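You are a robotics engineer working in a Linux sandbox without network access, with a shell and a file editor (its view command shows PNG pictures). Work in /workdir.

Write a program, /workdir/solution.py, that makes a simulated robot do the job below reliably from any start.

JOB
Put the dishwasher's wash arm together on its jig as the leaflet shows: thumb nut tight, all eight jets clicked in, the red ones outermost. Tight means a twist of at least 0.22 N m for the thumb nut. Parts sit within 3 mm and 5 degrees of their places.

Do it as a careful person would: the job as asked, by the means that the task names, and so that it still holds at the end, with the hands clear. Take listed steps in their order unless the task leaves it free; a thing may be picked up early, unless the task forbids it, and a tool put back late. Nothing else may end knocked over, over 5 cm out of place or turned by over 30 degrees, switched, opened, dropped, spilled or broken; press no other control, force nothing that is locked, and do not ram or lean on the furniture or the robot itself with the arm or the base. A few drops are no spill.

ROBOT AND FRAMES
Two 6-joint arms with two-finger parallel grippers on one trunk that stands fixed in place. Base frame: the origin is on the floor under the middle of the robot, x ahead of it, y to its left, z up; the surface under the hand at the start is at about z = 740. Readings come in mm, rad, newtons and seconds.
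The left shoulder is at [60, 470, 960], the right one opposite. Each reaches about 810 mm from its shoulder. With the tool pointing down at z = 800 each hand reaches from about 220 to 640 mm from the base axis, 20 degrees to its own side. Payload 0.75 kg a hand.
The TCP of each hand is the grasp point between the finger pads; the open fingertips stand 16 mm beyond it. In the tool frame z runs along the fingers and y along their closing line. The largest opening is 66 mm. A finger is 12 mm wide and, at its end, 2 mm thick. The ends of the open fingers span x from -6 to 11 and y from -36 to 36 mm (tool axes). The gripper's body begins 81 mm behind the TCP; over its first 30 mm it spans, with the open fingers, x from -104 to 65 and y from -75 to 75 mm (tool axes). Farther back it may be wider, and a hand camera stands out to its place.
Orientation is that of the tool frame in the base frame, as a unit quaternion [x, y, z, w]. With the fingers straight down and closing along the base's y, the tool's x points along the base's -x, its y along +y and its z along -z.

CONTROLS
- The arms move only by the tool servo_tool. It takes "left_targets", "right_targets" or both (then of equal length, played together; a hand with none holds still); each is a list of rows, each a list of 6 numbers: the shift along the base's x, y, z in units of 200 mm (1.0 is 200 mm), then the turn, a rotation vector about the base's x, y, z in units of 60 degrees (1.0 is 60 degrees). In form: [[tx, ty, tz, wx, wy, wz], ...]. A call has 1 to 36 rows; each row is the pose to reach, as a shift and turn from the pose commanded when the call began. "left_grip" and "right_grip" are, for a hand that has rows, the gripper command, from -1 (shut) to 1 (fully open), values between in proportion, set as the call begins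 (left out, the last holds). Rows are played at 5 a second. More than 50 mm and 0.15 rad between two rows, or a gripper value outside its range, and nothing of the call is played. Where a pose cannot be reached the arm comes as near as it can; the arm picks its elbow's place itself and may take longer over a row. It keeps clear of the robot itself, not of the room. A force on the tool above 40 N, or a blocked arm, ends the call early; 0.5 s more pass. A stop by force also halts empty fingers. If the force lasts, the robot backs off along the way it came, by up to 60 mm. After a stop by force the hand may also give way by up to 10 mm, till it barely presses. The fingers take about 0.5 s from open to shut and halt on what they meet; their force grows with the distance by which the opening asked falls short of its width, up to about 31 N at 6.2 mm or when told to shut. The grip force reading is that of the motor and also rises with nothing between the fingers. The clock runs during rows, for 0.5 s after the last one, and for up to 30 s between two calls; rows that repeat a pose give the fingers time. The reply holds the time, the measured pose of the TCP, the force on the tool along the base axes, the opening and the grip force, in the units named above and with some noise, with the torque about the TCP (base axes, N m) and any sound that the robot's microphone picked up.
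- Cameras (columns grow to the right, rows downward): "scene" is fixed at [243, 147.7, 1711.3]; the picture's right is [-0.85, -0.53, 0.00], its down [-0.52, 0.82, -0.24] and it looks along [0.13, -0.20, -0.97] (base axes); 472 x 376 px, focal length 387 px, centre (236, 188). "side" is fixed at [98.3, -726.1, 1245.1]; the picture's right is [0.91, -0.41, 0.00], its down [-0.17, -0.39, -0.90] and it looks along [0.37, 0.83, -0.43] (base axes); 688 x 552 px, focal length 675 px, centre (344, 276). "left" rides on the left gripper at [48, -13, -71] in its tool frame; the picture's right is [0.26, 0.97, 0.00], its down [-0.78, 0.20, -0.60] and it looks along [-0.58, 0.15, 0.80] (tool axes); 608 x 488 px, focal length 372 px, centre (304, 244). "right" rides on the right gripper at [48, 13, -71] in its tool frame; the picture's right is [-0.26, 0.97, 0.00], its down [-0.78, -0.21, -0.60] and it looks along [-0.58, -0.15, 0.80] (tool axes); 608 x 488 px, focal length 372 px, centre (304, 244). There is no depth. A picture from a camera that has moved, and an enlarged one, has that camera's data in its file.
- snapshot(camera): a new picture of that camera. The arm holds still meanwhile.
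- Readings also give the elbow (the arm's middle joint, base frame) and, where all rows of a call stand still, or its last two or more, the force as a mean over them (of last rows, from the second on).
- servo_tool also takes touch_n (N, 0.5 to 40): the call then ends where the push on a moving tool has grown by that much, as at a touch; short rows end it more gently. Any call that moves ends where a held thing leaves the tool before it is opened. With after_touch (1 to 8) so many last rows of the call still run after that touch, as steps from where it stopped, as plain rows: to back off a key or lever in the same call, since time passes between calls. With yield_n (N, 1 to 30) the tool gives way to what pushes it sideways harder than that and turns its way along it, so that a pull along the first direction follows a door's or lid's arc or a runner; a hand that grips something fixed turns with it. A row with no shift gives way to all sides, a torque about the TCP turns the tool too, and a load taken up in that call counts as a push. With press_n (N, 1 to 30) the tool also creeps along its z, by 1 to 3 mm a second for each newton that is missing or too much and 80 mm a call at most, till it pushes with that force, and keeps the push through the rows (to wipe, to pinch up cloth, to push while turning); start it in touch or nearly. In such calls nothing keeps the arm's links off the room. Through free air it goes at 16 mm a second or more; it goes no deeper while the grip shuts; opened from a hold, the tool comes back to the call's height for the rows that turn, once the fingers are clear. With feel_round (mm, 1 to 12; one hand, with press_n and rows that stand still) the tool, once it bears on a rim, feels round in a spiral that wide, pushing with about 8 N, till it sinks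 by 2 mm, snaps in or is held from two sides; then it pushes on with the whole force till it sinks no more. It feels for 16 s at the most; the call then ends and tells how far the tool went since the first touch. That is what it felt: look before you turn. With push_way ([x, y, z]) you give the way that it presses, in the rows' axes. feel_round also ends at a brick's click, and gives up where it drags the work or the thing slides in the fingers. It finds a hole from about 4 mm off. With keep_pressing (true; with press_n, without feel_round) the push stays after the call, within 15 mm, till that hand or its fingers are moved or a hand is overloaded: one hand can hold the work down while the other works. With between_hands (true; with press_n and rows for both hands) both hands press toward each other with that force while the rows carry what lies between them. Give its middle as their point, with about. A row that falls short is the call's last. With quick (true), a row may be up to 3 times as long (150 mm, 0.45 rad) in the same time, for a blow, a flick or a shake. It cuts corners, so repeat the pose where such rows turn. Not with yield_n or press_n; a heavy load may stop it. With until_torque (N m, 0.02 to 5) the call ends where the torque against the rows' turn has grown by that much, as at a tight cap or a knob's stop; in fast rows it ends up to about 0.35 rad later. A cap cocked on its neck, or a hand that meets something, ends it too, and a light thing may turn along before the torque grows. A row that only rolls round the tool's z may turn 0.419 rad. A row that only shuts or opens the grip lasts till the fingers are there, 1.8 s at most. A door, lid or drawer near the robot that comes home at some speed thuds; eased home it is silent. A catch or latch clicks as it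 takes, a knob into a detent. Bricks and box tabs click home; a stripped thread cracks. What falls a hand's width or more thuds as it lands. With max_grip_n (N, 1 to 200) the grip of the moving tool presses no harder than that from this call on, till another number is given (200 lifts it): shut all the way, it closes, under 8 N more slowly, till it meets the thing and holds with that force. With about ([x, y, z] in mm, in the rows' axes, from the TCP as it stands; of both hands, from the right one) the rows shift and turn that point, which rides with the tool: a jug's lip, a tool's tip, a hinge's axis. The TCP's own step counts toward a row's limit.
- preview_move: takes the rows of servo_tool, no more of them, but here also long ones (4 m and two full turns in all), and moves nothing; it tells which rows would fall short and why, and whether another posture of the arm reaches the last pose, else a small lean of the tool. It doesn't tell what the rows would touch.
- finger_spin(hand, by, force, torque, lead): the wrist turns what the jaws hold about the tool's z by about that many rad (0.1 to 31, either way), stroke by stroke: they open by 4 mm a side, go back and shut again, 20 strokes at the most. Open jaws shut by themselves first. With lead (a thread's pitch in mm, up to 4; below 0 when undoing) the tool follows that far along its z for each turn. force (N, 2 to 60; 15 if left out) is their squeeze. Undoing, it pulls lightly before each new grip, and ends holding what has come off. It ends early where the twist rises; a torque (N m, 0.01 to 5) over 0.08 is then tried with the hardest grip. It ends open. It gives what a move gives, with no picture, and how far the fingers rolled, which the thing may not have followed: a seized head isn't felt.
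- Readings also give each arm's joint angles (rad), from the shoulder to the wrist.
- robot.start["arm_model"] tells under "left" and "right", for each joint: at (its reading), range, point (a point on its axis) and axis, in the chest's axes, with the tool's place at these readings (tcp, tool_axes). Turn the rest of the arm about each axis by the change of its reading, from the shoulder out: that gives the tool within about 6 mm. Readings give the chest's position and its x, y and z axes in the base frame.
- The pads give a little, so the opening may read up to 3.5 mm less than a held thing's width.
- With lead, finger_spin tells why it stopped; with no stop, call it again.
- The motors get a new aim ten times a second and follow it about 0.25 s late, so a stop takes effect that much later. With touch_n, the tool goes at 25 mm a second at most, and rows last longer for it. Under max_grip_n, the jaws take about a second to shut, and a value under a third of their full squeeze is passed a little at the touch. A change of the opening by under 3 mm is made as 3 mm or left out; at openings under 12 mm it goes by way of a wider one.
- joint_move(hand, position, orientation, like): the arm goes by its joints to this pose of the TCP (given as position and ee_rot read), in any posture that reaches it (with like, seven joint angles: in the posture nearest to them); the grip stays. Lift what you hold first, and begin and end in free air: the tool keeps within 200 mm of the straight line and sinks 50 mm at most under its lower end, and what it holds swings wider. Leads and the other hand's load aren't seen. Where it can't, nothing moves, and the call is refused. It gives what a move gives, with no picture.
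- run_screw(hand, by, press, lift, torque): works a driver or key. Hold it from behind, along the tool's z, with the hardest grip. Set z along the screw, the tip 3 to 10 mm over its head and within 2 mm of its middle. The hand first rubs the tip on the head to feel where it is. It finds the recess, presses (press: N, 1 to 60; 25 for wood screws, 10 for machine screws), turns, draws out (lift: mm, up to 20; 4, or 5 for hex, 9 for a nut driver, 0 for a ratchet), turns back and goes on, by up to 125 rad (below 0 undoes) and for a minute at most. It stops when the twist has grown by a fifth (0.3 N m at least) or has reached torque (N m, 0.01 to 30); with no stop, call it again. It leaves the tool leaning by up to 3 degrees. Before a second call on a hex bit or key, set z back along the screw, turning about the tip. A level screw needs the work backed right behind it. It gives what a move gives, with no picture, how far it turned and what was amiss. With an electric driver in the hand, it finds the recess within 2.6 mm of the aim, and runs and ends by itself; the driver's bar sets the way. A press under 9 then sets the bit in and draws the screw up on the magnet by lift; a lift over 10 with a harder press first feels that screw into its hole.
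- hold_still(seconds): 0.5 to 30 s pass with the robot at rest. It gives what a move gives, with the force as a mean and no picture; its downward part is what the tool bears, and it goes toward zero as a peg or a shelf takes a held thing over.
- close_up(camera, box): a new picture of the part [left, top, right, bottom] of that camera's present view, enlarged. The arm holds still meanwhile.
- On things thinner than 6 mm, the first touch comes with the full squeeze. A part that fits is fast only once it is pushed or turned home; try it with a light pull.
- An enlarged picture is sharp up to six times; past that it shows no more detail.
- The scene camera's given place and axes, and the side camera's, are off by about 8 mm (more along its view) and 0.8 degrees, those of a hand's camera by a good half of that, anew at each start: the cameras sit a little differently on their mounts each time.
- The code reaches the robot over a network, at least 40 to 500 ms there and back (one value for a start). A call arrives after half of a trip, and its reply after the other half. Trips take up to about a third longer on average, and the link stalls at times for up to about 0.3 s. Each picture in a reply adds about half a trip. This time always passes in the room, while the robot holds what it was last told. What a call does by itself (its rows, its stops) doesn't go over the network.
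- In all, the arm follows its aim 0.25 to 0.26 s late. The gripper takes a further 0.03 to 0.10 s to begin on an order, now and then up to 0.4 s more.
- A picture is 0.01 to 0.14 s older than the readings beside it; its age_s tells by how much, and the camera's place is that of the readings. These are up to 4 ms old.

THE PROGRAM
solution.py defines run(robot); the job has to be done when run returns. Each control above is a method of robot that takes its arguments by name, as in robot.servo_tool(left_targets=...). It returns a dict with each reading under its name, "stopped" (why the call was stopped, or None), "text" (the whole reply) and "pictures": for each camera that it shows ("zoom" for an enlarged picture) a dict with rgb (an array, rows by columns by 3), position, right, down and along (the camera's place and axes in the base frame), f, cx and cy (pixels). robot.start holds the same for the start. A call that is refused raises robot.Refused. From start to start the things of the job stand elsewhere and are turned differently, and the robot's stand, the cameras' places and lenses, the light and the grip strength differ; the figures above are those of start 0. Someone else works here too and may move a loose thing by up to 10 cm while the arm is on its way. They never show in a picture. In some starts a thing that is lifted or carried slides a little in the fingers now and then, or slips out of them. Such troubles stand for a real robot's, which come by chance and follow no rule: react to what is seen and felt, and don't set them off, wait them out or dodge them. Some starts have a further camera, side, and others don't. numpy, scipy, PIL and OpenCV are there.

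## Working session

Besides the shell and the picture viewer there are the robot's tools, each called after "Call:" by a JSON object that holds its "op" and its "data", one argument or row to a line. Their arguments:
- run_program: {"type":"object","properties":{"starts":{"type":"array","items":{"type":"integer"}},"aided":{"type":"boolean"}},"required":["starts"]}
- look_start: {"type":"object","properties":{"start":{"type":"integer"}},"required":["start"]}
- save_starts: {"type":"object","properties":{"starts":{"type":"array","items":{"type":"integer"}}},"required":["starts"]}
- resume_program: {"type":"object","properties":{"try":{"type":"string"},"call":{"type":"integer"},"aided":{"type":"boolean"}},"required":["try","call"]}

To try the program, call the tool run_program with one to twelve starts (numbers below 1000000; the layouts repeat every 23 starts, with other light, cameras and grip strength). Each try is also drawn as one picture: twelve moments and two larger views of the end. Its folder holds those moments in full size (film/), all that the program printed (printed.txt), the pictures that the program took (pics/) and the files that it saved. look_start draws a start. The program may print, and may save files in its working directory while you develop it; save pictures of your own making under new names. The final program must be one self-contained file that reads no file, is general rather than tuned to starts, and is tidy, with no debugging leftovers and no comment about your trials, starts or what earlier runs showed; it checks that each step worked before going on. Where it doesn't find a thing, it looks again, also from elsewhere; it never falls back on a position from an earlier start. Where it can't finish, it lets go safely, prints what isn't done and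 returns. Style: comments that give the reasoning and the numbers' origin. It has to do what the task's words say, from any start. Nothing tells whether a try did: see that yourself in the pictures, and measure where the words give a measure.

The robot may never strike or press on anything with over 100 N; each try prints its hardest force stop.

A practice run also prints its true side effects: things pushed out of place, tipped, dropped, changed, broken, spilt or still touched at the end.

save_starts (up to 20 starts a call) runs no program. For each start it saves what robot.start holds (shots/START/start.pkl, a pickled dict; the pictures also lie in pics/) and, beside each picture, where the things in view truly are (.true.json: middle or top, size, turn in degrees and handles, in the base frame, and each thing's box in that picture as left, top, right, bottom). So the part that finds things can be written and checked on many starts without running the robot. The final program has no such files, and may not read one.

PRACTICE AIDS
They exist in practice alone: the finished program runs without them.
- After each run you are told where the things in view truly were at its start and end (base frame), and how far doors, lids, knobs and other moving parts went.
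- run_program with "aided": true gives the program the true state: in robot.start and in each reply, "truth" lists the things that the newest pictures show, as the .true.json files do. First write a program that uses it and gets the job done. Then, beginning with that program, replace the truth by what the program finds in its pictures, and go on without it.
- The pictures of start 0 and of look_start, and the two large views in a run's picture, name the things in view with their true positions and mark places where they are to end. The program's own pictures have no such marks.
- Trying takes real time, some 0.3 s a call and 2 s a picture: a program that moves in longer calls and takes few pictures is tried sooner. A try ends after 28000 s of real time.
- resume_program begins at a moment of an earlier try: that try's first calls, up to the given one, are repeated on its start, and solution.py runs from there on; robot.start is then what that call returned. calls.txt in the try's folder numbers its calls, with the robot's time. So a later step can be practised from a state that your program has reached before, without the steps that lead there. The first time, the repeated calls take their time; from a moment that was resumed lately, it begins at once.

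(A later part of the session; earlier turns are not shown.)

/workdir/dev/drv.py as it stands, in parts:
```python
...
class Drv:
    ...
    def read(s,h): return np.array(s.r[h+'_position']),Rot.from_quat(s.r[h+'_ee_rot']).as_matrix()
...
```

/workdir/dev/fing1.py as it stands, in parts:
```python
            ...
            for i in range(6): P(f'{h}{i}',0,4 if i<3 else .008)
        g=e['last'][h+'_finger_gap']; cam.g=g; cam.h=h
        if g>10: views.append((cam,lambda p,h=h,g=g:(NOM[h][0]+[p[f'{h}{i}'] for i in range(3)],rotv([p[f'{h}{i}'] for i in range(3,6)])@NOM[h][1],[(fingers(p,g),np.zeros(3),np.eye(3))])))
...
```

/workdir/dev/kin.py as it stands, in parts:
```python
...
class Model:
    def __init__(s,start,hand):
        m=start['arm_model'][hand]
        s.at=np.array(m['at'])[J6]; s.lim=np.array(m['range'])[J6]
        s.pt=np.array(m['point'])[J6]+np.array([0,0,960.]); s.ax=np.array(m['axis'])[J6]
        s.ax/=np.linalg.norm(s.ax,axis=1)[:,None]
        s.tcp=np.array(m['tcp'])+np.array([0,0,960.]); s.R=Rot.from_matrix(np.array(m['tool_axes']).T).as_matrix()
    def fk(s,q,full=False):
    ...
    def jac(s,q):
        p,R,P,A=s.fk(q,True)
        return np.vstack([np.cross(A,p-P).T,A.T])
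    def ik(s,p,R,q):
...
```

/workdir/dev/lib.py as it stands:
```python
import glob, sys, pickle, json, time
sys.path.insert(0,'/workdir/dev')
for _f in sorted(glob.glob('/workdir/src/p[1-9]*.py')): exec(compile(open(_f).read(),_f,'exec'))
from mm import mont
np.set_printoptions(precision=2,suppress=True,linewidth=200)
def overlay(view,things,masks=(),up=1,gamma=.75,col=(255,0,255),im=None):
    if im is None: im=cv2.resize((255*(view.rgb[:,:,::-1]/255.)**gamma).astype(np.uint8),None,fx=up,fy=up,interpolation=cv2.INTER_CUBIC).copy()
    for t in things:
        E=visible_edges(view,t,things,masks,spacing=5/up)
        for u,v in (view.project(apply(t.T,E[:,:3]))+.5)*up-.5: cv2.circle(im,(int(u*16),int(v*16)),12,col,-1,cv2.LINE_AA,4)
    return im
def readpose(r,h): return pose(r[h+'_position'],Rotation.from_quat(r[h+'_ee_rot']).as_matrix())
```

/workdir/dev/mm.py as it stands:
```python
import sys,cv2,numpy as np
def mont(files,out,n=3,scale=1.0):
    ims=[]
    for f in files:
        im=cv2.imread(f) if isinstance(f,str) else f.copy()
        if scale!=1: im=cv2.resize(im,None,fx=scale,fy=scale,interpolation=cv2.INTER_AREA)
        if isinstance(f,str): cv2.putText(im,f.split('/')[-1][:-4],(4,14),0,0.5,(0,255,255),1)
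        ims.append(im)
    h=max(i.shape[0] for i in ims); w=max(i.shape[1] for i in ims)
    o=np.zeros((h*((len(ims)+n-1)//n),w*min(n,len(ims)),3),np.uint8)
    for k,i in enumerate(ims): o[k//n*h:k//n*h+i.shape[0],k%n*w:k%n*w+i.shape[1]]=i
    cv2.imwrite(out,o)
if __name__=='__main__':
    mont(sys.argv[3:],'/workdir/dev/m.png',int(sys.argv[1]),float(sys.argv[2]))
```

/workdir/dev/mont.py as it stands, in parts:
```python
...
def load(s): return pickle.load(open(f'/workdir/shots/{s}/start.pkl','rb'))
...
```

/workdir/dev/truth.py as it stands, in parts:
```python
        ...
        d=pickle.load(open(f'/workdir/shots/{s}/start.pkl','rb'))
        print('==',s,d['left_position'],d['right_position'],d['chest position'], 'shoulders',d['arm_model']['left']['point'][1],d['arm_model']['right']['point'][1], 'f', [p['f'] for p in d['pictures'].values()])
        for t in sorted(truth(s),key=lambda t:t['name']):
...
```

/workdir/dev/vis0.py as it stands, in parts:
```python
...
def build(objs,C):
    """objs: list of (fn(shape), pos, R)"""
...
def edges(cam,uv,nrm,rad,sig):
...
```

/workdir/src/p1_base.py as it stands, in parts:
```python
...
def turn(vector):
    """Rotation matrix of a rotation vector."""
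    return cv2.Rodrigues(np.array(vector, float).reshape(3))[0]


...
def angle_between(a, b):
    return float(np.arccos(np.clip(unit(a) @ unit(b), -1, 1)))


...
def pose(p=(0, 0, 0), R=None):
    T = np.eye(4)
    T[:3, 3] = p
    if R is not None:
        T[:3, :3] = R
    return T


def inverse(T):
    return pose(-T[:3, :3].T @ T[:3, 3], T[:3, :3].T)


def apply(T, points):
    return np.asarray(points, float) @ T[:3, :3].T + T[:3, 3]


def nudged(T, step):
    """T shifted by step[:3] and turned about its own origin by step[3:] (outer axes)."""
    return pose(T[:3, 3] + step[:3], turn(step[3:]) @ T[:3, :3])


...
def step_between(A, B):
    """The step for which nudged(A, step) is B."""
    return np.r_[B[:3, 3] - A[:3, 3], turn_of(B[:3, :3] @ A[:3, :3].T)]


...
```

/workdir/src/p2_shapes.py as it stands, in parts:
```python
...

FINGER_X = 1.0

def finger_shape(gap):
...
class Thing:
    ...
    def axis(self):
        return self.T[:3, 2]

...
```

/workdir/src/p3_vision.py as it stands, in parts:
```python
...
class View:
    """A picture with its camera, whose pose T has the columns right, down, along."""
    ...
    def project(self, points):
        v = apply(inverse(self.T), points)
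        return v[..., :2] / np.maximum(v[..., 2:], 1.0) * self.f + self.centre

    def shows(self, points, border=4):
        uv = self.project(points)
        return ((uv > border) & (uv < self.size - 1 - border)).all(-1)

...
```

View /workdir/dev/m.png

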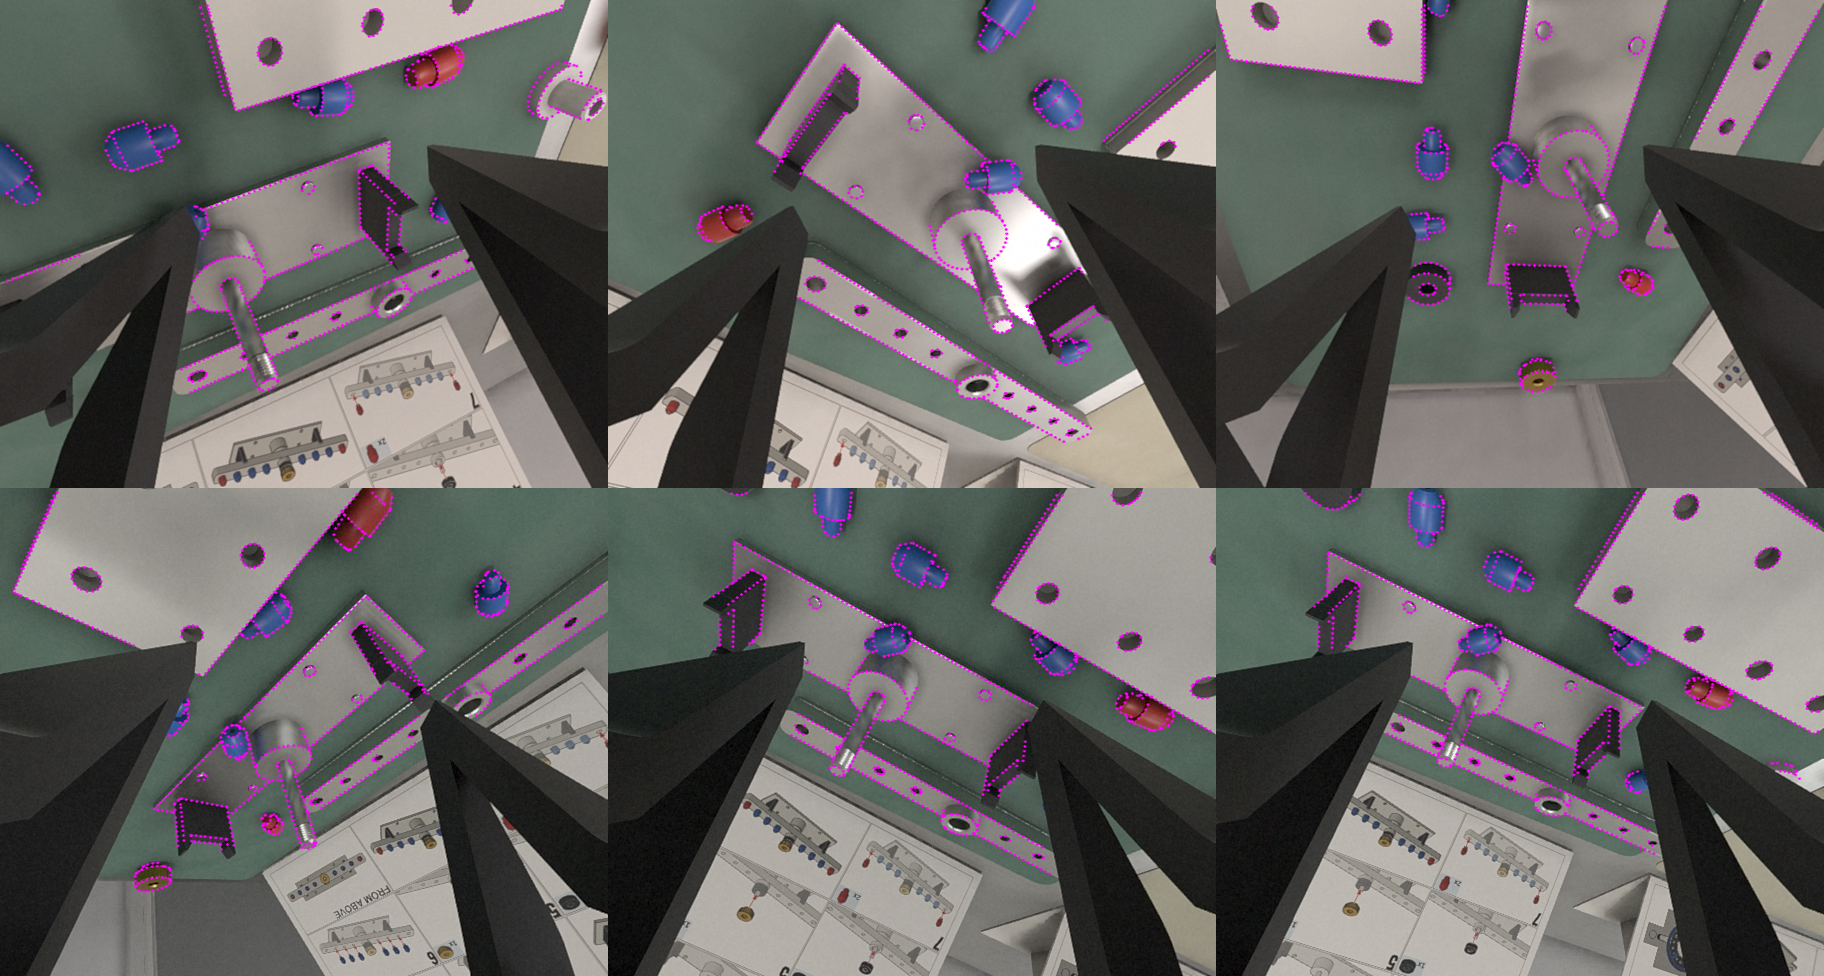

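```bash
cd /workdir/dev; cat > cal2.py <<'E'
from lib import *
from kin import Model
out,start=pickle.load(open('cal1.pkl','rb'))
for h in('right','left'):
    D=[o for o in out if o['h']==h]; m=Model(start,h)
    print(h,'sup',np.round(min(o['sup'] for o in D),2),'fk-read',np.abs([m.fk(o['q'])[0]-o['rd0'][:3,3] for o in D]).max(0),'rd-rd0',np.mean([step_between(np.eye(4),inverse(o['rd0'])@o['rd']) for o in D],0)*[1,1,1,57,57,57],np.std([step_between(np.eye(4),inverse(o['rd0'])@o['rd']) for o in D],0)*[1,1,1,57,57,57])
    def feats(o,i,kind):
        q=o['q']; J=m.jac(q); R=o['rd'][:3,:3]; p=o['rd'][:3,3]; _,_,P,A=m.fk(q,True)
        F=[J]; 
        Z=np.zeros((3,3)); F.append(np.block([[R,Z],[Z,R]])[:,:5])
        if 'b' in kind: F.append(np.vstack([np.c_[np.eye(3),np.cross(np.eye(3)[:2],p-P[1]).T],np.c_[Z,np.eye(3)[:,:2]]]))
        if 'g' in kind:
            com=[(P[1]+P[2])/2,(P[2]+P[4])/2,p-110*R[:,2]-8*R[:,0]]; ms=[.8,.8,.9]
            tau=[sum(mm*np.cross(c-P[j],[0,0,-9.81])@A[j]/1000 for c,mm,k in zip(com,ms,(1,3,5)) if k>=j) for j in range(6)]
            F.append((J*tau)[:,1:5])
            o['tau']=tau
        if 's' in kind: F.append(J*(q-np.mean([x['q'] for x in D],0)))
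        if 'd' in kind: F.append(J*np.sign(q-D[i-1]['q']))
        if 't' in kind: F.append((J*np.sign(o['tau']))[:,3:5])
        return np.hstack(F)
    W=np.array([1,1,1,150,150,150.])
    for kind in('','b','g','bg','gs','bgs','bgd','bgt','bgsdt'):
        A=np.vstack([feats(o,i,kind)*W[:,None] for i,o in enumerate(D)]); b=np.concatenate([step_between(o['rd'],o['tool'])*W for o in D])
        sc=np.linalg.norm(A,axis=0); x=np.linalg.solve((A/sc).T@(A/sc)+1e-6*np.eye(len(sc)),(A/sc).T@b)/sc
        r=(b-A@x).reshape(-1,6)/W
        print('%6s'%kind,r.std(0)*[1,1,1,57.3,57.3,57.3], '\n     ',np.round(x,4).tolist() if kind in('g','bgsdt') else '')
E
python3 cal2.py | grep -v '^ *$'
```

```text
right sup 0.8 fk-read [0.74 0.6  0.79] rd-rd0 [ 0.39 -0.15  1.05 -0.05 -0.07 -0.15] [0.35 0.67 0.23 0.06 0.08 0.05]
       [0.31 0.98 0.61 0.14 0.16 0.16] 
     b [0.26 0.32 0.3  0.1  0.07 0.05] 
     g [0.29 0.92 0.58 0.18 0.13 0.11] 
      [-0.0024, 0.0234, -0.0142, -0.0278, 0.0449, 0.0355, 3.7803, -0.5239, -0.8786, 0.0068, -0.0067, -0.0006, -0.0029, -0.0118, 0.0014]
    bg [0.26 0.31 0.3  0.09 0.07 0.05] 
    gs [0.47 0.76 0.51 0.17 0.12 0.13] 
   bgs [0.26 0.3  0.28 0.1  0.08 0.04] 
   bgd [0.26 0.29 0.3  0.09 0.08 0.05] 
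   bgt [0.26 0.31 0.3  0.09 0.07 0.04] 
 bgsdt [0.24 0.29 0.28 0.1  0.08 0.04] 
      [0.0057, 0.0195, -0.0065, -0.0247, 0.0196, 0.0427, 3.9908, -0.1877, -0.3191, 0.0026, -0.0059, 6.0539, 1.6084, 1.5207, -0.0023, -0.0066, -0.0014, 0.0009, 0.003, -0.0009, 0.0017, 0.0059, -0.0013, 0.002, -0.0012, 0.0001, -0.0003, -0.0002, -0.0001, -0.0004, -0.0001, -0.0, 0.0003, 0.0196]
left sup 0.82 fk-read [0.77 0.54 0.69] rd-rd0 [ 0.04  0.02  0.03 -0.09 -0.09  0.17] [0.22 0.21 0.15 0.06 0.08 0.05]
       [0.31 1.01 0.6  0.13 0.16 0.07] 
     b [0.16 0.27 0.24 0.06 0.06 0.04] 
     g [0.35 0.91 0.39 0.16 0.11 0.06] 
      [0.0186, -0.0188, 0.0068, -0.0176, -0.041, 0.0319, 2.7388, -0.6015, 0.7195, -0.0008, -0.0074, 0.0009, 0.0028, 0.0091, -0.0061]
    bg [0.14 0.27 0.24 0.05 0.06 0.03] 
    gs [0.43 0.78 0.4  0.15 0.11 0.07] 
   bgs [0.14 0.26 0.21 0.06 0.06 0.03] 
   bgd [0.14 0.27 0.24 0.05 0.06 0.04] 
   bgt [0.14 0.27 0.24 0.05 0.06 0.03] 
 bgsdt [0.14 0.26 0.21 0.06 0.06 0.03] 
      [0.0065, -0.0018, -0.0124, -0.0147, -0.0372, 0.0191, 2.6165, -0.1641, -0.7923, -0.0033, -0.0052, -7.439, 0.8854, -0.7369, 0.0025, 0.0008, 0.0003, 0.0021, -0.0072, -0.0081, -0.0016, 0.0002, 0.0029, -0.0016, -0.0006, -0.0002, 0.0, 0.0001, 0.0, -0.0002, -0.0002, 0.0, -0.0003, 0.0001]
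```

```bash
cd /workdir
cd dev; python3 - <<'E'
from lib import *
from kin import Model
for s in range(12):
    d=pickle.load(open(f'/workdir/shots/{s}/start.pkl','rb')); o=[]
    for h in('left','right'):
        M=inverse(readpose(d,h))@View(d['pictures'][h]).given; o+=list(np.round(M[:3,3],2))+list(np.round(M[:3,2],4))
    print(s,d['pictures']['scene']['position'],np.round(o,3).tolist())
    if s==0: Ms=[]
    Ms.append([inverse(readpose(d,h))@View(d['pictures'][h]).given for h in('left','right')])
print(np.round(np.mean(Ms,0),4).tolist())
# stiffness
L=pickle.load(open('/workdir/runs/003_start4/log.pkl','rb')); m=Model(L['start'],'right'); E=[];TT=[]
for e in L['log']:
    if e['tag']!='f': continue
    r=e['r']; q=np.array(r['right_joint angles'])[[0,1,3,4,5,6]]; qc,_=m.ik(*e['cmd']['right'],q); J=m.jac(q); J[:3]/=1000
    E.append(q-qc); TT.append(J.T@np.r_[r['right_wrist_force'],r['right_moment']])
E=np.array(E);TT=np.array(TT)
for j in range(6): k=np.polyfit(E[:,j],TT[:,j],1); print(j,k,'centre',-k[1]/k[0]*1000,'res',np.std(TT[:,j]-np.polyval(k,E[:,j])).round(3),np.percentile(TT[:,j],[3,97]))
E
```

```text
0 [ 243.   147.7 1711.3] [48.17, -12.49, -70.75, -0.577, 0.153, 0.802, 48.88, 12.58, -70.08, -0.578, -0.155, 0.802]
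1 [ 226.8  481.6 1748.4] [47.95, -12.92, -70.98, -0.577, 0.152, 0.803, 47.64, 12.25, -70.07, -0.578, -0.153, 0.802]
2 [  49.9  141.3 1733.2] [48.03, -12.63, -71.02, -0.575, 0.154, 0.804, 47.22, 12.94, -70.22, -0.577, -0.153, 0.802]
3 [ 665.8  -77.5 1745.3] [48.16, -12.73, -71.01, -0.577, 0.154, 0.802, 44.41, 11.02, -64.01, -0.578, -0.154, 0.802]
4 [ 508.7  -58.2 2073.9] [48.07, -12.73, -70.92, -0.578, 0.155, 0.801, 49.03, 12.7, -69.54, -0.576, -0.15, 0.803]
5 [ 272.   -10.7 1740.9] [47.79, -12.87, -71.1, -0.577, 0.15, 0.803, 47.06, 12.62, -69.61, -0.578, -0.154, 0.802]
6 [ 241.9 -104.7 1759.3] [47.77, -12.75, -70.78, -0.578, 0.153, 0.802, 47.52, 13.07, -70.01, -0.578, -0.153, 0.802]
7 [ 241.3   32.  1771.5] [48.04, -12.98, -70.95, -0.578, 0.153, 0.802, 48.48, 12.84, -69.81, -0.577, -0.153, 0.802]
8 [  16.7   78.2 2085.1] [48.57, -12.65, -70.77, -0.578, 0.153, 0.802, 48.04, 12.17, -70.19, -0.579, -0.152, 0.801]
9 [  95.   -73.9 2099.8] [48.07, -12.74, -71.18, -0.576, 0.152, 0.803, 48.59, 12.98, -69.89, -0.575, -0.152, 0.804]
10 [  74.9  423.9 2043.3] [48.33, -12.53, -71.21, -0.577, 0.152, 0.803, 48.43, 13.1, -69.95, -0.578, -0.153, 0.802]
11 [ 219.9 -109.7 1777.8] [48.27, -12.89, -70.75, -0.577, 0.155, 0.802, 48.0, 12.24, -69.91, -0.575, -0.152, 0.804]
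[[[0.2558, -0.7757, -0.5769, 48.1003], [0.9667, 0.2051, 0.1529, -12.7427], [-0.0003, -0.5969, 0.8023, -70.9516], [0.0, 0.0, 0.0, 1.0]], [[-0.2561, -0.7754, -0.5772, 47.7748], [0.9667, -0.2055, -0.1528, 12.542], [-0.0001, -0.5971, 0.8022, -69.4424], [0.0, 0.0, 0.0, 1.0]]]
0 [20.19  0.07] centre -3.5746655956505644 res 0.237 [-0.42  0.53]
1 [-4.68  0.16] centre 35.26499978457909 res 0.418 [-0.64  0.84]
2 [119.5   -0.68] centre 5.687042810632157 res 0.472 [-1.57  1.54]
3 [-2.99  0.03] centre 9.0769520598628 res 0.103 [-0.16  0.19]
4 [-76.9    0.69] centre 8.90979601618441 res 0.478 [-0.98  0.86]
5 [1.24 0.01] centre -4.881678403261401 res 0.022 [-0.04  0.04]
```

```bash
cd /workdir/dev; python3 - <<'E'
from lib import *
from kin import Model
out,start=pickle.load(open('cal1.pkl','rb'))
for h in ('right','left'):
    D=[o for o in out if o['h']==h]
    for o in D[:8]: print(h,step_between(o['rd0'],o['rd'])[:3],step_between(np.eye(4),inverse(o['rd0'])@o['rd'])[:3],o['q'])
L=pickle.load(open('/workdir/runs/003_start4/log.pkl','rb')); m=Model(L['start'],'right'); E=[];F=[]
for e in L['log']:
    if e['tag']!='f': continue
    r=e['r']; q=np.array(r['right_joint angles'])[[0,1,3,4,5,6]]; qc,_=m.ik(*e['cmd']['right'],q); J=m.jac(q); J[:3]/=1000
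    E.append(q-qc); F.append(np.r_[r['right_wrist_force'],r['right_moment']])
E=np.array(E);F=np.array(F); A=np.c_[E,np.ones(len(E))]
x=np.linalg.lstsq(A,F,rcond=None)[0]; print('F per joint err\n',x[:6].T,'\nres',(F-A@x).std(0)); print('tau\n',J.T@x[:6].T)
E
```

```text
right [-0.4  -0.12 -1.26] [ 0.65 -0.56  1.02] [0.97 0.45 1.74 0.22 0.52 0.69]
right [-0.36  0.03 -1.19] [ 0.36 -0.06  1.19] [1.07 0.43 1.7  0.07 0.92 0.92]
right [-0.59  0.2  -0.93] [0.52 0.36 0.93] [1.03 0.23 1.75 0.01 1.1  0.64]
right [-0.4   0.41 -1.28] [ 0.64 -0.72  1.02] [ 1.27  0.54  1.49 -0.54  0.77  2.55]
right [-0.94  0.02 -1.03] [0.73 0.68 0.97] [ 0.68  0.06  2.2   0.47  0.7  -0.78]
right [-0.77  0.43 -1.03] [0.32 0.8  1.05] [1.11 0.58 1.38 0.03 1.13 0.36]
right [-0.49  0.08 -1.07] [0.75 0.01 0.91] [ 1.13  0.48  1.63 -0.29  0.96  1.41]
right [-0.62  0.14 -1.06] [ 0.55 -0.75  0.82] [ 1.26  0.69  1.08 -0.31  1.26  2.4 ]
left [-0.05  0.04  0.04] [ 0.06 -0.01 -0.05] [ 1.16  0.55  1.5  -0.41  1.03  0.29]
left [0.18 0.   0.05] [-0.13 -0.11 -0.07] [0.88 0.53 1.44 0.4  0.95 1.23]
left [-0.23  0.23 -0.06] [0.19 0.27 0.05] [1.14 0.35 1.59 0.01 1.18 1.34]
left [-0.09  0.25 -0.19] [0.3  0.01 0.13] [ 0.82  0.34  1.56  0.17  1.12 -0.5 ]
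left [-0.08  0.05 -0.02] [ 0.09  0.02 -0.01] [ 0.87  0.26  2.07  0.81  0.52 -0.17]
left [-0.14 -0.01 -0.27] [ 0.11 -0.15  0.25] [ 0.9   0.38  1.62 -0.14  1.07  0.09]
left [-0.07 -0.21 -0.12] [ 0.19 -0.13  0.09] [ 1.37  0.59  1.24 -0.39  1.23  1.95]
left [ 0.02  0.07 -0.1 ] [0.01 0.08 0.1 ] [0.97 0.76 0.87 0.05 1.46 0.51]
F per joint err
 [[  49.39   86.6  -240.23  -58.92 -102.24 -117.4 ]
 [  83.7    75.43 -228.97  -26.13  -98.82  -71.03]
 [  58.68  -39.55 -117.14   -3.52  -49.49  -52.79]
 [  -1.58   -0.24    5.12    2.79   -1.84    2.01]
 [   2.16    0.05   -4.46   -0.48    3.75   -3.15]
 [  -2.13    0.23    1.28   -2.08    0.91   -0.72]] 
res [0.74 0.69 0.5  0.03 0.03 0.02]
tau
 [[ 10.39  -1.86   0.42   7.83   0.08  12.64]
 [-30.29  11.43  68.01   3.12  35.7   29.08]
 [-42.1  -23.81 126.95  17.25  61.08  51.89]
 [  6.14  -1.07  -0.14   6.36   0.52   5.04]
 [-15.79 -22.85  59.13   9.86  32.22  22.95]
 [  2.12  -0.24  -1.26   2.06  -0.92   0.75]]
```

```bash
cd /workdir/src; sed -i 's/^FINGER_X = 1.0/FINGER_X = 4.2/' p2_shapes.py; cat > p4_arm.py <<'E'
# ---------------------------------------------------------------- the arms

class Trouble(Exception):
    """A step didn't work out; whoever catches it looks again and tries anew."""


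def about(axis, angle):
    """Rotation matrices about x, y or z (0, 1, 2), for one angle or many."""
    angle = np.asarray(angle, float)
    R = np.zeros(angle.shape + (3, 3))
    i, j = (axis + 1) % 3, (axis + 2) % 3
    R[..., axis, axis] = 1
    R[..., i, i] = R[..., j, j] = np.cos(angle)
    R[..., j, i], R[..., i, j] = np.sin(angle), -np.sin(angle)
    return R


class Kinematics:
    """Waist, shoulder, elbow and a wrist of three joints that meet in a point.

    The angles are: the arm's bearing, the upper arm's lean, the elbow's bend (0: straight),
    forearm roll, wrist pitch and tool roll. Sizes and ranges come from the robot's arm model."""

    def __init__(self, start, hand):
        model = start["arm_model"][hand]
        shoulder, elbow, wrist = (np.array(model["point"][i]) for i in (1, 3, 5))
        self.shoulder = shoulder + start["chest position"]
        self.upper, self.fore = np.linalg.norm(elbow - shoulder), np.linalg.norm(wrist - elbow)
        self.tool = np.linalg.norm(model["tcp"] - wrist)
        crank = angle_between(elbow - shoulder, UP) * np.sign(model["at"][1] + 0.2) - model["at"][1]
        self.limits = np.array(model["range"])[[0, 1, 3, 4, 5, 6]] + np.array([0, crank, -crank, 0, 0, 0])[:, None]

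    def forward(self, q):
        """The tool's pose, and a point on each joint's axis with that axis."""
        waist = about(2, q[0])
        fore = waist @ about(1, q[1] + q[2] - np.pi / 2)
        rolled = fore @ about(0, q[3])
        hand = rolled @ about(1, q[4]) @ about(0, q[5])
        elbow = self.shoulder + self.upper * (waist @ about(1, q[1]))[:, 2]
        wrist = elbow + self.fore * fore[:, 0]
        T = pose(wrist + self.tool * hand[:, 0], hand[:, ::-1] * [-1, 1, 1])
        return (T, np.array([self.shoulder, self.shoulder, elbow, wrist, wrist, wrist]),
                np.array([UP, waist[:, 1], waist[:, 1], fore[:, 0], rolled[:, 1], hand[:, 0]]))

    def jacobian(self, q):
        T, points, axes = self.forward(q)
        return np.vstack([np.cross(axes, T[:3, 3] - points).T, axes.T])

    def joints(self, T):
        """The angles for one tool pose or many, with the elbow up and the wrist pitched down."""
        R = T[..., :3, :3]
        v = T[..., :3, 3] - self.tool * R[..., 2] - self.shoulder
        far = np.linalg.norm(v, axis=-1)
        bend = np.arccos(np.clip((far ** 2 - self.upper ** 2 - self.fore ** 2) / (2 * self.upper * self.fore), -1, 1))
        lean = np.arccos(v[..., 2] / far) - np.arctan2(self.fore * np.sin(bend), self.upper + self.fore * np.cos(bend))
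        bearing = np.arctan2(v[..., 1], v[..., 0])
        fore = about(2, bearing) @ about(1, lean + bend - np.pi / 2)
        W = np.swapaxes(fore, -1, -2) @ (R[..., ::-1] * [1, 1, -1])
        return np.stack([bearing, lean, bend, np.arctan2(W[..., 1, 0], -W[..., 2, 0]),
                         np.arccos(np.clip(W[..., 0, 0], -1, 1)), np.arctan2(W[..., 0, 1], W[..., 0, 2])], axis=-1)

    def slack(self, q):
        """The least angle left to a joint's end, the straight elbow or the straight wrist."""
        low, high = self.limits[:, 0].copy(), self.limits[:, 1].copy()
        low[[2, 3, 4]], high[3] = (0.2, -2.2, 0.15), 2.2
        return np.minimum(q - low, high - q).min(-1)


class Calibration:
    """Learns from pictures how the true tool pose differs from the one that the motors report.

    A Kalman filter over: an offset of each joint, of the tool, of the arm's foot, sag in
    proportion to reach, and a small rest that holds only near the posture where it was seen."""

    SPREAD = np.r_[[0.02, 0.02, 0.02, 0.04, 0.04, 0.04], [2, 2, 2, 0.01, 0.01], [15, 15, 10, 0.012, 0.012],
                   [0.004, 0.004, 0.004], [0.4, 0.4, 0.4, 0.0015, 0.0015, 0.0015]]

    def __init__(self, kinematics):
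        self.kinematics = kinematics
        self.x, self.P, self.last = np.zeros(len(self.SPREAD)), np.diag(self.SPREAD ** 2), None

    def kept(self, q):
        return 0.0 if self.last is None else np.exp(-np.linalg.norm(q - self.last) / 0.7)

    def effects(self, q):
        T, points, axes = self.kinematics.forward(q)
        p, R, J = T[:3, 3], T[:3, :3], self.kinematics.jacobian(q)
        foot = np.block([[np.eye(3), np.cross(np.eye(3)[:2], p - points[0]).T], [np.zeros((3, 3)), np.eye(3)[:, :2]]])
        lever = (np.cross(p - points, -UP) * axes).sum(1) / [1, 500, 300, 200, 200, 1]
        return np.hstack([J, np.kron(np.eye(2), R)[:, :5], foot, (J * lever)[:, [1, 2, 4]], np.eye(6)])

    def state_at(self, q):
        fade = np.r_[np.ones(len(self.x) - 6), np.full(6, self.kept(q))]
        return self.x * fade, self.P * np.outer(fade, fade) + np.diag((1 - fade ** 2) * self.SPREAD ** 2)

    def error(self, q):
        return self.effects(q) @ self.state_at(q)[0]

    def doubt(self, q):
        """Covariance of the true tool pose."""
        A = self.effects(q)
        return A @ self.state_at(q)[1] @ A.T

    def learn(self, q, change, covariance):
        """Takes in a fit that began at the expected pose, with doubt(q) as its prior."""
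        A, (x, P) = self.effects(q), self.state_at(q)
        S = A @ P @ A.T
        gain = P @ A.T @ np.linalg.inv(S)
        self.x, self.P, self.last = x + gain @ change, P - gain @ (S - covariance) @ gain.T, q


def nominal_mount(hand):
    """The hand camera in the tool frame, as the robot's description gives it."""
    s = 1 if hand == "right" else -1
    axes = [[-0.256 * s, 0.967, 0], [-0.776, -0.205 * s, -0.597], [-0.577, -0.153 * s, 0.802]]
    return pose([48, 12.7 * s, -71], Rotation.from_matrix(np.transpose(axes)).as_matrix())


class Arm:
    """One arm. All poses that go in and out are true ones, in the frame of the table's map."""

    def __init__(self, robot, hand):
        self.robot, self.hand, self.reply = robot, hand, robot.start
        self.kinematics = Kinematics(robot.start, hand)
        self.calibration = Calibration(self.kinematics)
        self.mount = nominal_mount(hand)
        # A joint stays put till its command leads it by this much (rad); first guess from slow
        # moves to and fro, refined by settle().
        self.play = np.array([0.0035, 0.017, 0.009, 0.005, 0.005, 0.008])
        self.last_way = np.zeros(6)
        self.lead = np.zeros(6)            # how far the command is ahead of the joints, at rest
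        self.held, self.in_hand = None, None

    # --- readings

    def reading(self, name):
        return self.reply[f"{self.hand}_{name}"]

    @property
    def gap(self):
        return self.reading("finger_gap")

    @property
    def q(self):
        return self.kinematics.joints(pose(self.reading("position"),
                                           Rotation.from_quat(self.reading("ee_rot")).as_matrix()))

    @property
    def T(self):
        return self.pose_at(self.q)

    def pose_at(self, q):
        return nudged(self.kinematics.forward(q)[0], self.calibration.error(q))

    def joints_for(self, T):
        q = self.kinematics.joints(T)
        for _ in range(3):
            error = self.calibration.error(q)
            q = self.kinematics.joints(pose(T[:3, 3] - error[:3], turn(-error[3:]) @ T[:3, :3]))
        return q

    def fingers(self, T=None):
        return Thing("fingers", self.T if T is None else T, finger_shape(self.gap))

    # --- moving

    def send(self, commands, **options):
        """Plays joint commands as rows, from the command that stands; returns why it stopped, if so."""
        base = self.q + self.lead
        options = {f"{self.hand}_grip" if k == "grip" else k: v for k, v in options.items()}
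        for i in range(0, len(commands), 36):
            start = self.kinematics.forward(base)[0]
            rows = [(step_between(start, self.kinematics.forward(c)[0]) / np.repeat([200, np.pi / 3], 3)).tolist()
                    for c in commands[i:i + 36]]
            self.reply = self.robot.servo_tool(**{f"{self.hand}_targets": rows}, **options)
            if self.reply["stopped"]:
                self.lead = np.zeros(6)
                return self.reply["stopped"]
            base = commands[i:i + 36][-1]
        self.lead = base - self.q
        return None

    def filled(self, commands, mm=45.0, rad=0.13):
        """The commands with others put in between, so that no row is longer than mm and rad."""
        out, last = [], self.q + self.lead
        for c in commands:
            step = step_between(self.kinematics.forward(last)[0], self.kinematics.forward(c)[0])
            n = int(max(np.linalg.norm(step[:3]) / mm, np.linalg.norm(step[3:]) / rad, np.abs(c - last).max() / 0.3)) + 1
            out += [last + (c - last) * (k + 1) / n for k in range(n)]
            last = c
        return out

    def follow(self, path, wait=2, **options):
        """Moves through joint angles, one a row, each joint led by its play so that it keeps up.

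        At the end the lead is taken back: the arm then rests in the middle of its friction,
        where it doesn't creep. What the command is then ahead of the joints is only sag."""
        path, way, commands = [self.q] + list(path), np.zeros(6), []
        for before, after in zip(path, path[1:]):
            way = np.where(np.abs(after - before) > 2e-4, np.sign(after - before), way)
            commands.append(after + way * self.play)
        stop = self.send(self.filled(commands + commands[-1:] * wait + path[-1:]), **options)
        self.last_way = np.where(way != 0, way, self.last_way)
        if stop:
            raise Trouble(f"the {self.hand} arm was stopped: {stop}")

    def line(self, T, mm=12.0, rad=0.07):
        """Joint angles along the straight way to T, in steps that start and end gently."""
        start = self.T
        step = step_between(start, T)
        n = int(1.4 * max(np.linalg.norm(step[:3]) / mm, np.linalg.norm(step[3:]) / rad)) + 1
        return [self.joints_for(nudged(start, step * (0.5 - 0.5 * np.cos(np.pi * (k + 1) / n)))) for k in range(n)]

    def move(self, T, mm=12.0, **options):
        """Goes straight to T through free air."""
        self.follow(self.line(T, mm), **options)
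        self.lead = np.zeros(6)

    def miss(self, T, point=(0, 0, 0)):
        """How far (mm) a point of the tool is from where T wants it; a degree counts as half a mm."""
        now = self.T
        return max(np.linalg.norm(apply(now, point) - apply(T, point)),
                   0.5 * np.linalg.norm(step_between(now, T)[3:]) / DEG)

    def settle(self, T, within=0.4, tries=4):
        """Corrects till the tool rests at T. A joint that turns back shows how large its play is."""
        for _ in range(tries):
            if self.miss(T) < within:
                break
            goal, before, last_way = self.joints_for(T), self.q, self.last_way
            self.move(T)
            way = np.sign(goal - before)
            telling = (way == -last_way) & (np.abs(goal - before) > 0.001) & (np.abs(goal - before).max() < 0.06)
            self.play = self.play + telling * np.clip(0.2 * way * (goal - self.q), -0.1 * self.play, 0.1 * self.play)

    def grip(self, gap, force=200, wait=4):
        """Asks for an opening (mm; 0 shuts with the given force) while the arm stays as it is."""
        self.send([self.q + self.lead] * wait, grip=float(np.clip(gap / 33 - 1, -1, 1)), max_grip_n=force)

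    def view(self):
        return View(self.robot.snapshot(camera=self.hand)["pictures"][self.hand], self.T @ self.mount)


E
cat > p5_survey.py <<'E'
# ---------------------------------------------------------------- finding the things

TABLE = 741.0          # the mat's level in the map; the calibration takes up any difference
AREA = ((190, 790), (-400, 540))       # x and y of the bench as far as either arm could work on it


def mosaic(robot, camera, area, mm_per_px=0.7):
    """One sharp picture of an area of the bench, put together from enlargements of a fixed camera."""
    whole = View(robot.start["pictures"][camera])
    (x0, x1), (y0, y1) = area
    grid = np.array([[x, y, TABLE + z] for x in np.linspace(x0, x1, 25) for y in np.linspace(y0, y1, 25) for z in (0, 60)])
    uv = whole.project(grid[whole.shows(grid, 0)]) + 0.5
    zoom = float(np.clip(np.linalg.norm(grid.mean(0) - whole.T[:3, 3]) / whole.f / mm_per_px, 1, 6))
    low, high, tile = uv.min(0), uv.max(0), whole.size / zoom
    size = np.ceil((high - low) * zoom).astype(int)
    centre = (whole.centre + 0.5 - low) * zoom
    total, weight = np.zeros((*size[::-1], 3), np.float32), np.zeros(size[::-1], np.float32)
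    # Tiles overlap a little and fade into each other, so that their seams make no edges.
    fade = np.outer(*(np.minimum(np.minimum(np.arange(n), np.arange(n)[::-1]), 12) for n in whole.size[::-1]))
    counts = np.maximum(1, np.ceil((high - low) / tile / 0.95)).astype(int)
    for i, j in np.ndindex(*counts):
        middle = low + (np.array([i, j]) + 0.5) * (high - low) / counts
        if not (np.abs(uv - middle) < tile / 2).all(1).any():
            continue
        corner = np.clip(middle - tile / 2, 0, whole.size - tile)
        part = robot.close_up(camera=camera, box=np.r_[corner, corner + tile].tolist())["pictures"]["zoom"]
        k = zoom * whole.f / part["f"]
        M = np.column_stack([k * np.eye(2), centre - 0.5 - k * (np.array([part["cx"], part["cy"]]) - 0.5)])
        share = cv2.warpAffine(fade.astype(np.float32), M, tuple(size))
        total += share[..., None] * cv2.warpAffine(part["rgb"], M, tuple(size), flags=cv2.INTER_CUBIC,
                                                    borderMode=cv2.BORDER_REPLICATE)
        weight += share
    rgb = (total / np.maximum(weight, 1e-6)[..., None]).round().astype(np.uint8)
    return View({**robot.start["pictures"][camera], "rgb": rgb, "f": zoom * whole.f, "cx": centre[0], "cy": centre[1]})


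E
cat > ../dev/build.py <<'E'
import glob,sys
s=''.join(open(f).read() for f in sorted(glob.glob('/workdir/src/p[0-9]*.py')))
if len(sys.argv)>1: s+='\n\n'+open('/workdir/dev/devhook.py').read()+'\n\n'+open(sys.argv[1]).read()
open('/workdir/solution.py','w').write(s.rstrip()+'\n'); compile(s,'s','exec'); print(len(s.splitlines()),'lines')
E
cat > ../dev/devhook.py <<'E'
import pickle, time
np.set_printoptions(precision=2,suppress=True,linewidth=200)
def dump(name,obj): pickle.dump(obj,open(name+'.pkl','wb'))
def vdict(v): return dict(rgb=v.rgb,f=v.f,cx=v.centre[0]+.5,cy=v.centre[1]+.5,position=v.given[:3,3],right=v.given[:3,0],down=v.given[:3,1],along=v.given[:3,2],T=v.T)
E
cat > ../dev/e1.py <<'E'
def run(robot):
    A={h:Arm(robot,h) for h in('left','right')}
    for h,a in A.items():
        T=a.kinematics.forward(a.q)[0]; print(h,a.q,np.array(a.reading('joint angles')),a.kinematics.limits.T,T[:3,3]-a.reading('position'))
        s=1 if h=='left' else -1
        g=np.array([-s*1.5,-.1,1.6,0,1.64,0]); q0=a.q
        a.follow([q0+(g-q0)*k/10 for k in range(1,11)]); a.lead=np.zeros(6); print(a.T[:3,3],a.q-g)
    t=time.time(); v=mosaic(robot,'scene',AREA); print(v.size,time.time()-t)
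    dump('survey',dict(view=vdict(v),truth=robot.hold_still(seconds=.5).get('truth'),start=robot.start))
    rng=np.random.default_rng(1)
    for h,a in A.items():
        s=1 if h=='left' else -1; g=a.q
        T=pose([430,s*130,900],turn([-s*.2,-.3,0])@np.diag([-1.,1,-1])); q0=a.q; q1=a.joints_for(T)
        a.follow([q0+(q1-q0)*k/10 for k in range(1,11)]); a.lead=np.zeros(6); print(h,'arrive',step_between(T,a.T)[:3])
        for k in range(12):
            T2=nudged(T,np.r_[rng.normal(0,2,3),rng.normal(0,.005,3)]); m=[]
            for i in range(3):
                a.settle(T2,.2,1); m.append(a.miss(T2))
            print(np.array(m),a.play*1000,np.array(a.reading('wrist_force')))
        p=a.T; a.reply=robot.hold_still(seconds=4); print('creep',step_between(p,a.T)[:3])
        q0=a.q; a.follow([q0+(g-q0)*k/10 for k in range(1,11)]); a.lead=np.zeros(6)
E
cd ..; python3 dev/build.py dev/e1.py
```

```text
743 lines
```

Call:
{"op": "run_program", "data": {
  "starts": [0,1],
  "aided": true
}}

```text
start 0: the program ran to its end; ended at 160 s after 93 calls; force stops 0; side effects: none; picture: runs/005_start0/film.png
truly, at the start (base frame, mm): bearing bush middle [457.0, -252.0, 758.0], turned -45.0 degrees; wash arm middle [554.0, -67.0, 755.0], turned -92.0 degrees; thrust ring middle [356.0, -177.0, 747.0], turned 94.0 degrees; thumb nut middle [362.0, -240.0, 750.0], turned -140.0 degrees; blue jet middle [426.0, 111.0, 750.0], turned 167.0 degrees; blue jet middle [387.0, -91.0, 750.0], turned 94.0 degrees; blue jet middle [460.0, -135.0, 756.0], turned -19.0 degrees; red jet middle [467.0, 152.0, 750.0], turned 12.0 degrees; blue jet middle [251.0, 144.0, 748.0], turned -174.0 degrees; blue jet middle [360.0, 181.0, 750.0], turned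 163.0 degrees; blue jet middle [328.0, -112.0, 750.0], turned -147.0 degrees; red jet middle [335.0, -64.0, 750.0], turned 75.0 degrees; jet drainer middle [345.0, 60.0, 749.0], turned -90.0 degrees; scrap tray middle [385.0, 300.0, 756.0], turned -90.0 degrees; knurled nut middle [475.0, 445.0, 890.0], turned -90.0 degrees; spray guard middle [475.0, 445.0, 872.0], turned -90.0 degrees
truly, at the end (base frame, mm): bearing bush middle [457.0, -252.0, 758.0], turned -45.0 degrees; wash arm middle [554.0, -67.0, 755.0], turned -92.0 degrees; thrust ring middle [356.0, -177.0, 747.0], turned 94.0 degrees; thumb nut middle [362.0, -240.0, 750.0], turned -140.0 degrees; blue jet middle [426.0, 111.0, 750.0], turned 167.0 degrees; blue jet middle [387.0, -91.0, 750.0], turned 94.0 degrees; blue jet middle [460.0, -135.0, 756.0], turned -19.0 degrees; red jet middle [467.0, 152.0, 750.0], turned 12.0 degrees; blue jet middle [251.0, 144.0, 748.0], turned -174.0 degrees; blue jet middle [360.0, 181.0, 750.0], turned 163.0 degrees; blue jet middle [328.0, -112.0, 750.0], turned -147.0 degrees; red jet middle [335.0, -64.0, 750.0], turned 75.0 degrees
left [-0.97  0.79  0.72 -0.    1.64 -0.97] [0.97 0.6  0.   0.92 0.   1.64 0.97] [[-3.05 -1.62 -0.16 -3.05 -1.83 -3.05]
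 [ 3.05  1.42  2.91  3.05  2.2   3.05]] [ 0. -0.  0.]
[  80.3  203.1 1092.2] [ 0.02  0.   -0.02 -0.02  0.03  0.02]
right [ 0.87  0.29  1.06 -0.    1.8   0.87] [ 0.87  0.09  0.    1.26 -0.    1.8   0.87] [[-3.05 -1.62 -0.16 -3.05 -1.83 -3.05]
 [ 3.05  1.42  2.91  3.05  2.2   3.05]] [ 0. -0.  0.]
[  78.3 -202.  1089.2] [-0.01  0.   -0.01  0.01  0.01 -0.01]
[1320 1337] 9.876566886901855
left arrive [-3.9  1.1 -6.1]
[2.03 2.05 2.58] [ 3.5  17.95  9.43  3.84  4.82  5.83] [ 0.6  0.  -0.8]
[2.1  1.58 1.79] [ 3.15 18.53  9.4   3.8   4.48  5.71] [-0.6 -0.1  0. ]
[2.02 1.85 2.56] [ 2.92 19.34  9.51  3.76  3.47  5.65] [ 1.5 -1.4 -0.1]
[1.28 1.64 1.82] [ 2.95 19.34  9.04  3.39  3.13  4.12] [ 1.2 -1.2 -0.2]
[0.75 0.41 0.95] [ 3.12 19.34  9.04  3.05  3.13  3.71] [ 1.4 -0.4 -0.4]
[1.4 0.7 2.8] [ 3.02 19.98  9.92  3.02  3.08  3.  ] [ 2.5 -1.9  0.4]
[3.58 2.29 0.6 ] [ 2.65 20.15  7.63  2.64  3.19  2.71] [-0.1  0.9 -0.7]
[0.63 1.77 1.24] [ 2.36 20.67  6.76  2.36  2.83  2.41] [ 0.8 -1.3  0.4]
[0.62 1.76 0.35] [ 2.6  20.73  6.7   1.91  2.7   2.5 ] [ 0.4 -0.7 -0.5]
[0.81 0.99 1.14] [ 2.66 20.88  6.7   1.89  2.19  2.34] [0.4 0.2 0.5]
[1.63 1.59 2.34] [ 2.78 20.88  6.03  1.53  1.6   1.71] [ 1.  -0.4 -0.1]
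[1.32 0.94 3.38] [ 3.06 20.88  6.03  1.12  1.45  1.77] [ 0.8  0.5 -0.2]
creep [-0.3 -0.1  0.4]
right arrive [-2.7 -3.7 -8.1]
[4.67 1.93 1.55] [ 3.15 19.03  9.03  4.71  3.88  7.58] [-0.5  0.3 -1.3]
[0.83 0.34 0.48] [ 2.53 19.41  9.63  3.81  3.99  6.45] [-0.5  0.3 -1.3]
[1.38 0.9  1.01] [ 2.53 19.81  8.48  3.81  3.14  5.23] [-0.3  1.3 -1.7]
[0.98 1.73 0.24] [ 2.78 20.02  8.48  3.43  3.37  6.17] [-0.3  0.2  0.4]
[3.   3.42 1.32] [ 3.06 20.2   8.06  4.15  3.7   6.11] [-1.  -0.9 -0.6]
[1.68 0.86 1.63] [ 2.77 20.91  7.91  4.28  3.    6.72] [2.  2.3 0.1]
[1.98 1.04 0.47] [ 2.74 21.61  8.2   4.03  3.06  6.11] [ 2.7  1.9 -0.7]
[1.97 1.87 1.33] [ 2.74 20.75  8.41  4.03  3.06  4.45] [-0.7 -1.  -0.6]
[1.9  2.73 1.64] [ 2.38 20.97  8.13  2.94  2.24  3.25] [ 1.7  2.6 -0.6]
[1.82 2.87 1.57] [ 2.41 20.83  7.73  2.94  2.65  2.88] [ 0.1  0.3 -0.5]
[1.6  1.38 1.1 ] [ 2.38 21.22  7.73  2.62  2.15  2.48] [-2.4 -1.5 -0.8]
[4.04 2.5  1.16] [ 2.38 20.98  7.9   3.17  1.74  3.  ] [-1.4 -1.5 -1.2]
creep [ 1.  -0.1  1.2]

start 1: the program ran to its end; ended at 182 s after 93 calls; force stops 0; side effects: none; picture: runs/005_start1/film.png
truly, at the start (base frame, mm): bearing bush middle [292.0, 89.0, 758.0], turned 17.0 degrees; wash arm middle [584.0, 283.0, 755.0], turned -92.0 degrees; thrust ring middle [357.0, 127.0, 747.0], turned 19.0 degrees; thumb nut middle [298.0, -61.0, 750.0], turned -36.0 degrees; blue jet middle [369.0, -21.0, 750.0], turned 97.0 degrees; blue jet middle [376.0, 66.0, 750.0], turned 141.0 degrees; blue jet middle [482.0, 61.0, 756.0], turned 131.0 degrees; red jet middle [430.0, 319.0, 750.0], turned -33.0 degrees; blue jet middle [530.0, 326.0, 750.0], turned -157.0 degrees; blue jet middle [497.0, 405.0, 749.0], turned -92.0 degrees; blue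 jet middle [625.0, 42.0, 750.0], turned 25.0 degrees; red jet middle [441.0, -25.0, 750.0], turned 44.0 degrees; jet drainer middle [345.0, 260.0, 749.0], turned -90.0 degrees; scrap tray middle [385.0, 500.0, 756.0], turned -90.0 degrees; spray guard middle [475.0, 645.0, 872.0], turned -90.0 degrees; wash arm leaflet middle [795.0, 116.0, 873.0], turned -86.0 degrees
truly, at the end (base frame, mm): bearing bush middle [292.0, 89.0, 758.0], turned 17.0 degrees; wash arm middle [584.0, 283.0, 755.0], turned -92.0 degrees; thrust ring middle [357.0, 127.0, 747.0], turned 19.0 degrees; thumb nut middle [298.0, -61.0, 750.0], turned -36.0 degrees; blue jet middle [369.0, -21.0, 750.0], turned 97.0 degrees; blue jet middle [376.0, 66.0, 750.0], turned 141.0 degrees; blue jet middle [482.0, 61.0, 756.0], turned 131.0 degrees; red jet middle [430.0, 319.0, 750.0], turned -33.0 degrees; blue jet middle [530.0, 326.0, 750.0], turned -157.0 degrees; blue jet middle [497.0, 405.0, 749.0], turned -92.0 degrees; blue jet middle [625.0, 42.0, 750.0], turned 25.0 degrees; red jet middle [441.0, -25.0, 750.0], turned 44.0 degrees; jet drainer middle [345.0, 260.0, 749.0], turned -90.0 degrees
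left [-0.38  0.37  1.29 -0.    1.49 -0.38] [0.38 0.18 0.   1.49 0.   1.49 0.38] [[-3.05 -1.62 -0.16 -3.05 -1.83 -3.05]
 [ 3.05  1.42  2.91  3.05  2.2   3.05]] [0. 0. 0.]
[  79.6  202.8 1089.3] [ 0.01 -0.   -0.01 -0.01  0.01  0.01]
right [1.1  0.81 0.43 0.   1.91 1.1 ] [1.1  0.62 0.   0.63 0.   1.92 1.09] [[-3.05 -1.62 -0.16 -3.05 -1.83 -3.05]
 [ 3.05  1.42  2.91  3.05  2.2   3.05]] [ 0.  0. -0.]
[  78.5 -203.1 1091.8] [-0.01 -0.   -0.02  0.02  0.02 -0.02]
[1221 1263] 10.631515264511108
left arrive [-2.4  0.2 -8.1]
[1.49 1.58 1.02] [ 3.31 17.82  8.9   4.7   4.72  7.13] [-1.2  2.  -1.2]
[1.81 2.1  1.92] [ 2.8  17.82  9.55  5.68  3.83  5.26] [ 0.4 -0.9 -0.3]
[2.89 2.28 1.99] [ 2.61 17.94  8.51  4.69  4.    3.83] [-1.5  2.  -1.5]
[2.77 0.96 1.42] [ 2.61 17.95  7.35  4.64  3.27  3.31] [0.2 0.2 0.6]
[1.63 0.65 0.94] [ 1.9  17.95  6.97  4.04  2.91  2.68] [ 1.9 -1.8  0.2]
[1.27 1.43 1.3 ] [ 1.92 19.1   6.41  4.04  3.2   2.65] [ 1.4  0.3 -0.2]
[0.9  0.61 0.65] [ 1.92 19.1   6.41  3.    3.2   2.65] [ 0.5 -1.2 -0.8]
[1.86 1.54 1.01] [ 2.02 19.65  7.76  2.85  3.87  2.63] [ 0.  -0.5  0.6]
[1.18 1.12 1.94] [ 2.21 19.7   8.15  2.08  3.68  1.92] [ 1.  -1.2  0.7]
[1.6  1.47 1.58] [ 2.21 19.7   8.15  2.06  3.93  1.9 ] [-1.1  1.  -1.3]
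[1.   1.27 1.52] [ 2.23 19.82  8.39  2.06  3.42  2.09] [-0.7  0.7 -1.3]
[1.56 1.21 3.12] [ 2.39 20.4   7.25  1.5   3.05  1.93] [ 3.1 -1.3  0.9]
creep [-0.8 -0.1 -0.3]
right arrive [-2.  -3.3 -5.6]
[2.66 1.96 0.76] [ 3.5  18.18  9.39  4.46  4.05  7.13] [2.  2.3 0.2]
[2.48 1.99 1.68] [ 3.78 18.18  9.12  4.9   3.86  7.17] [-0.7 -0.3 -0.3]
[1.47 1.58 2.25] [ 3.57 18.93  9.47  5.3   3.4   7.1 ] [-0.9  0.9 -1. ]
[3.18 1.09 1.21] [ 2.96 19.12  8.02  4.77  2.94  6.59] [ 0.2 -0.7 -0.5]
[1.05 0.77 1.35] [ 2.64 19.28  8.    4.07  2.62  7.24] [-0.9 -0.4 -1.1]
[2.56 1.64 0.8 ] [ 2.14 17.57  7.87  3.29  2.59  7.06] [-1.3 -0.5 -0.2]
[1.42 2.05 2.39] [ 2.12 18.58  7.39  3.76  2.46  6.51] [1.1 1.1 0.7]
[1.74 0.71 0.76] [ 2.12 18.8   7.43  3.13  2.3   5.36] [-0.6  0.   0.5]
[0.88 0.6  1.46] [ 1.89 18.8   7.43  2.28  2.28  4.1 ] [ 1.2  1.3 -0.3]
[1.34 1.25 1.17] [ 2.07 18.8   7.43  2.43  2.11  2.99] [-0.2 -0.6 -0.4]
[0.89 1.25 1.34] [ 2.13 18.74  6.05  2.05  2.09  2.69] [ 0.2  0.2 -0.5]
[1.21 1.48 0.69] [ 1.73 19.9   7.33  1.66  2.09  2.18] [ 0.5  0.1 -1.4]
creep [-0.1 -0.   0.3]
```

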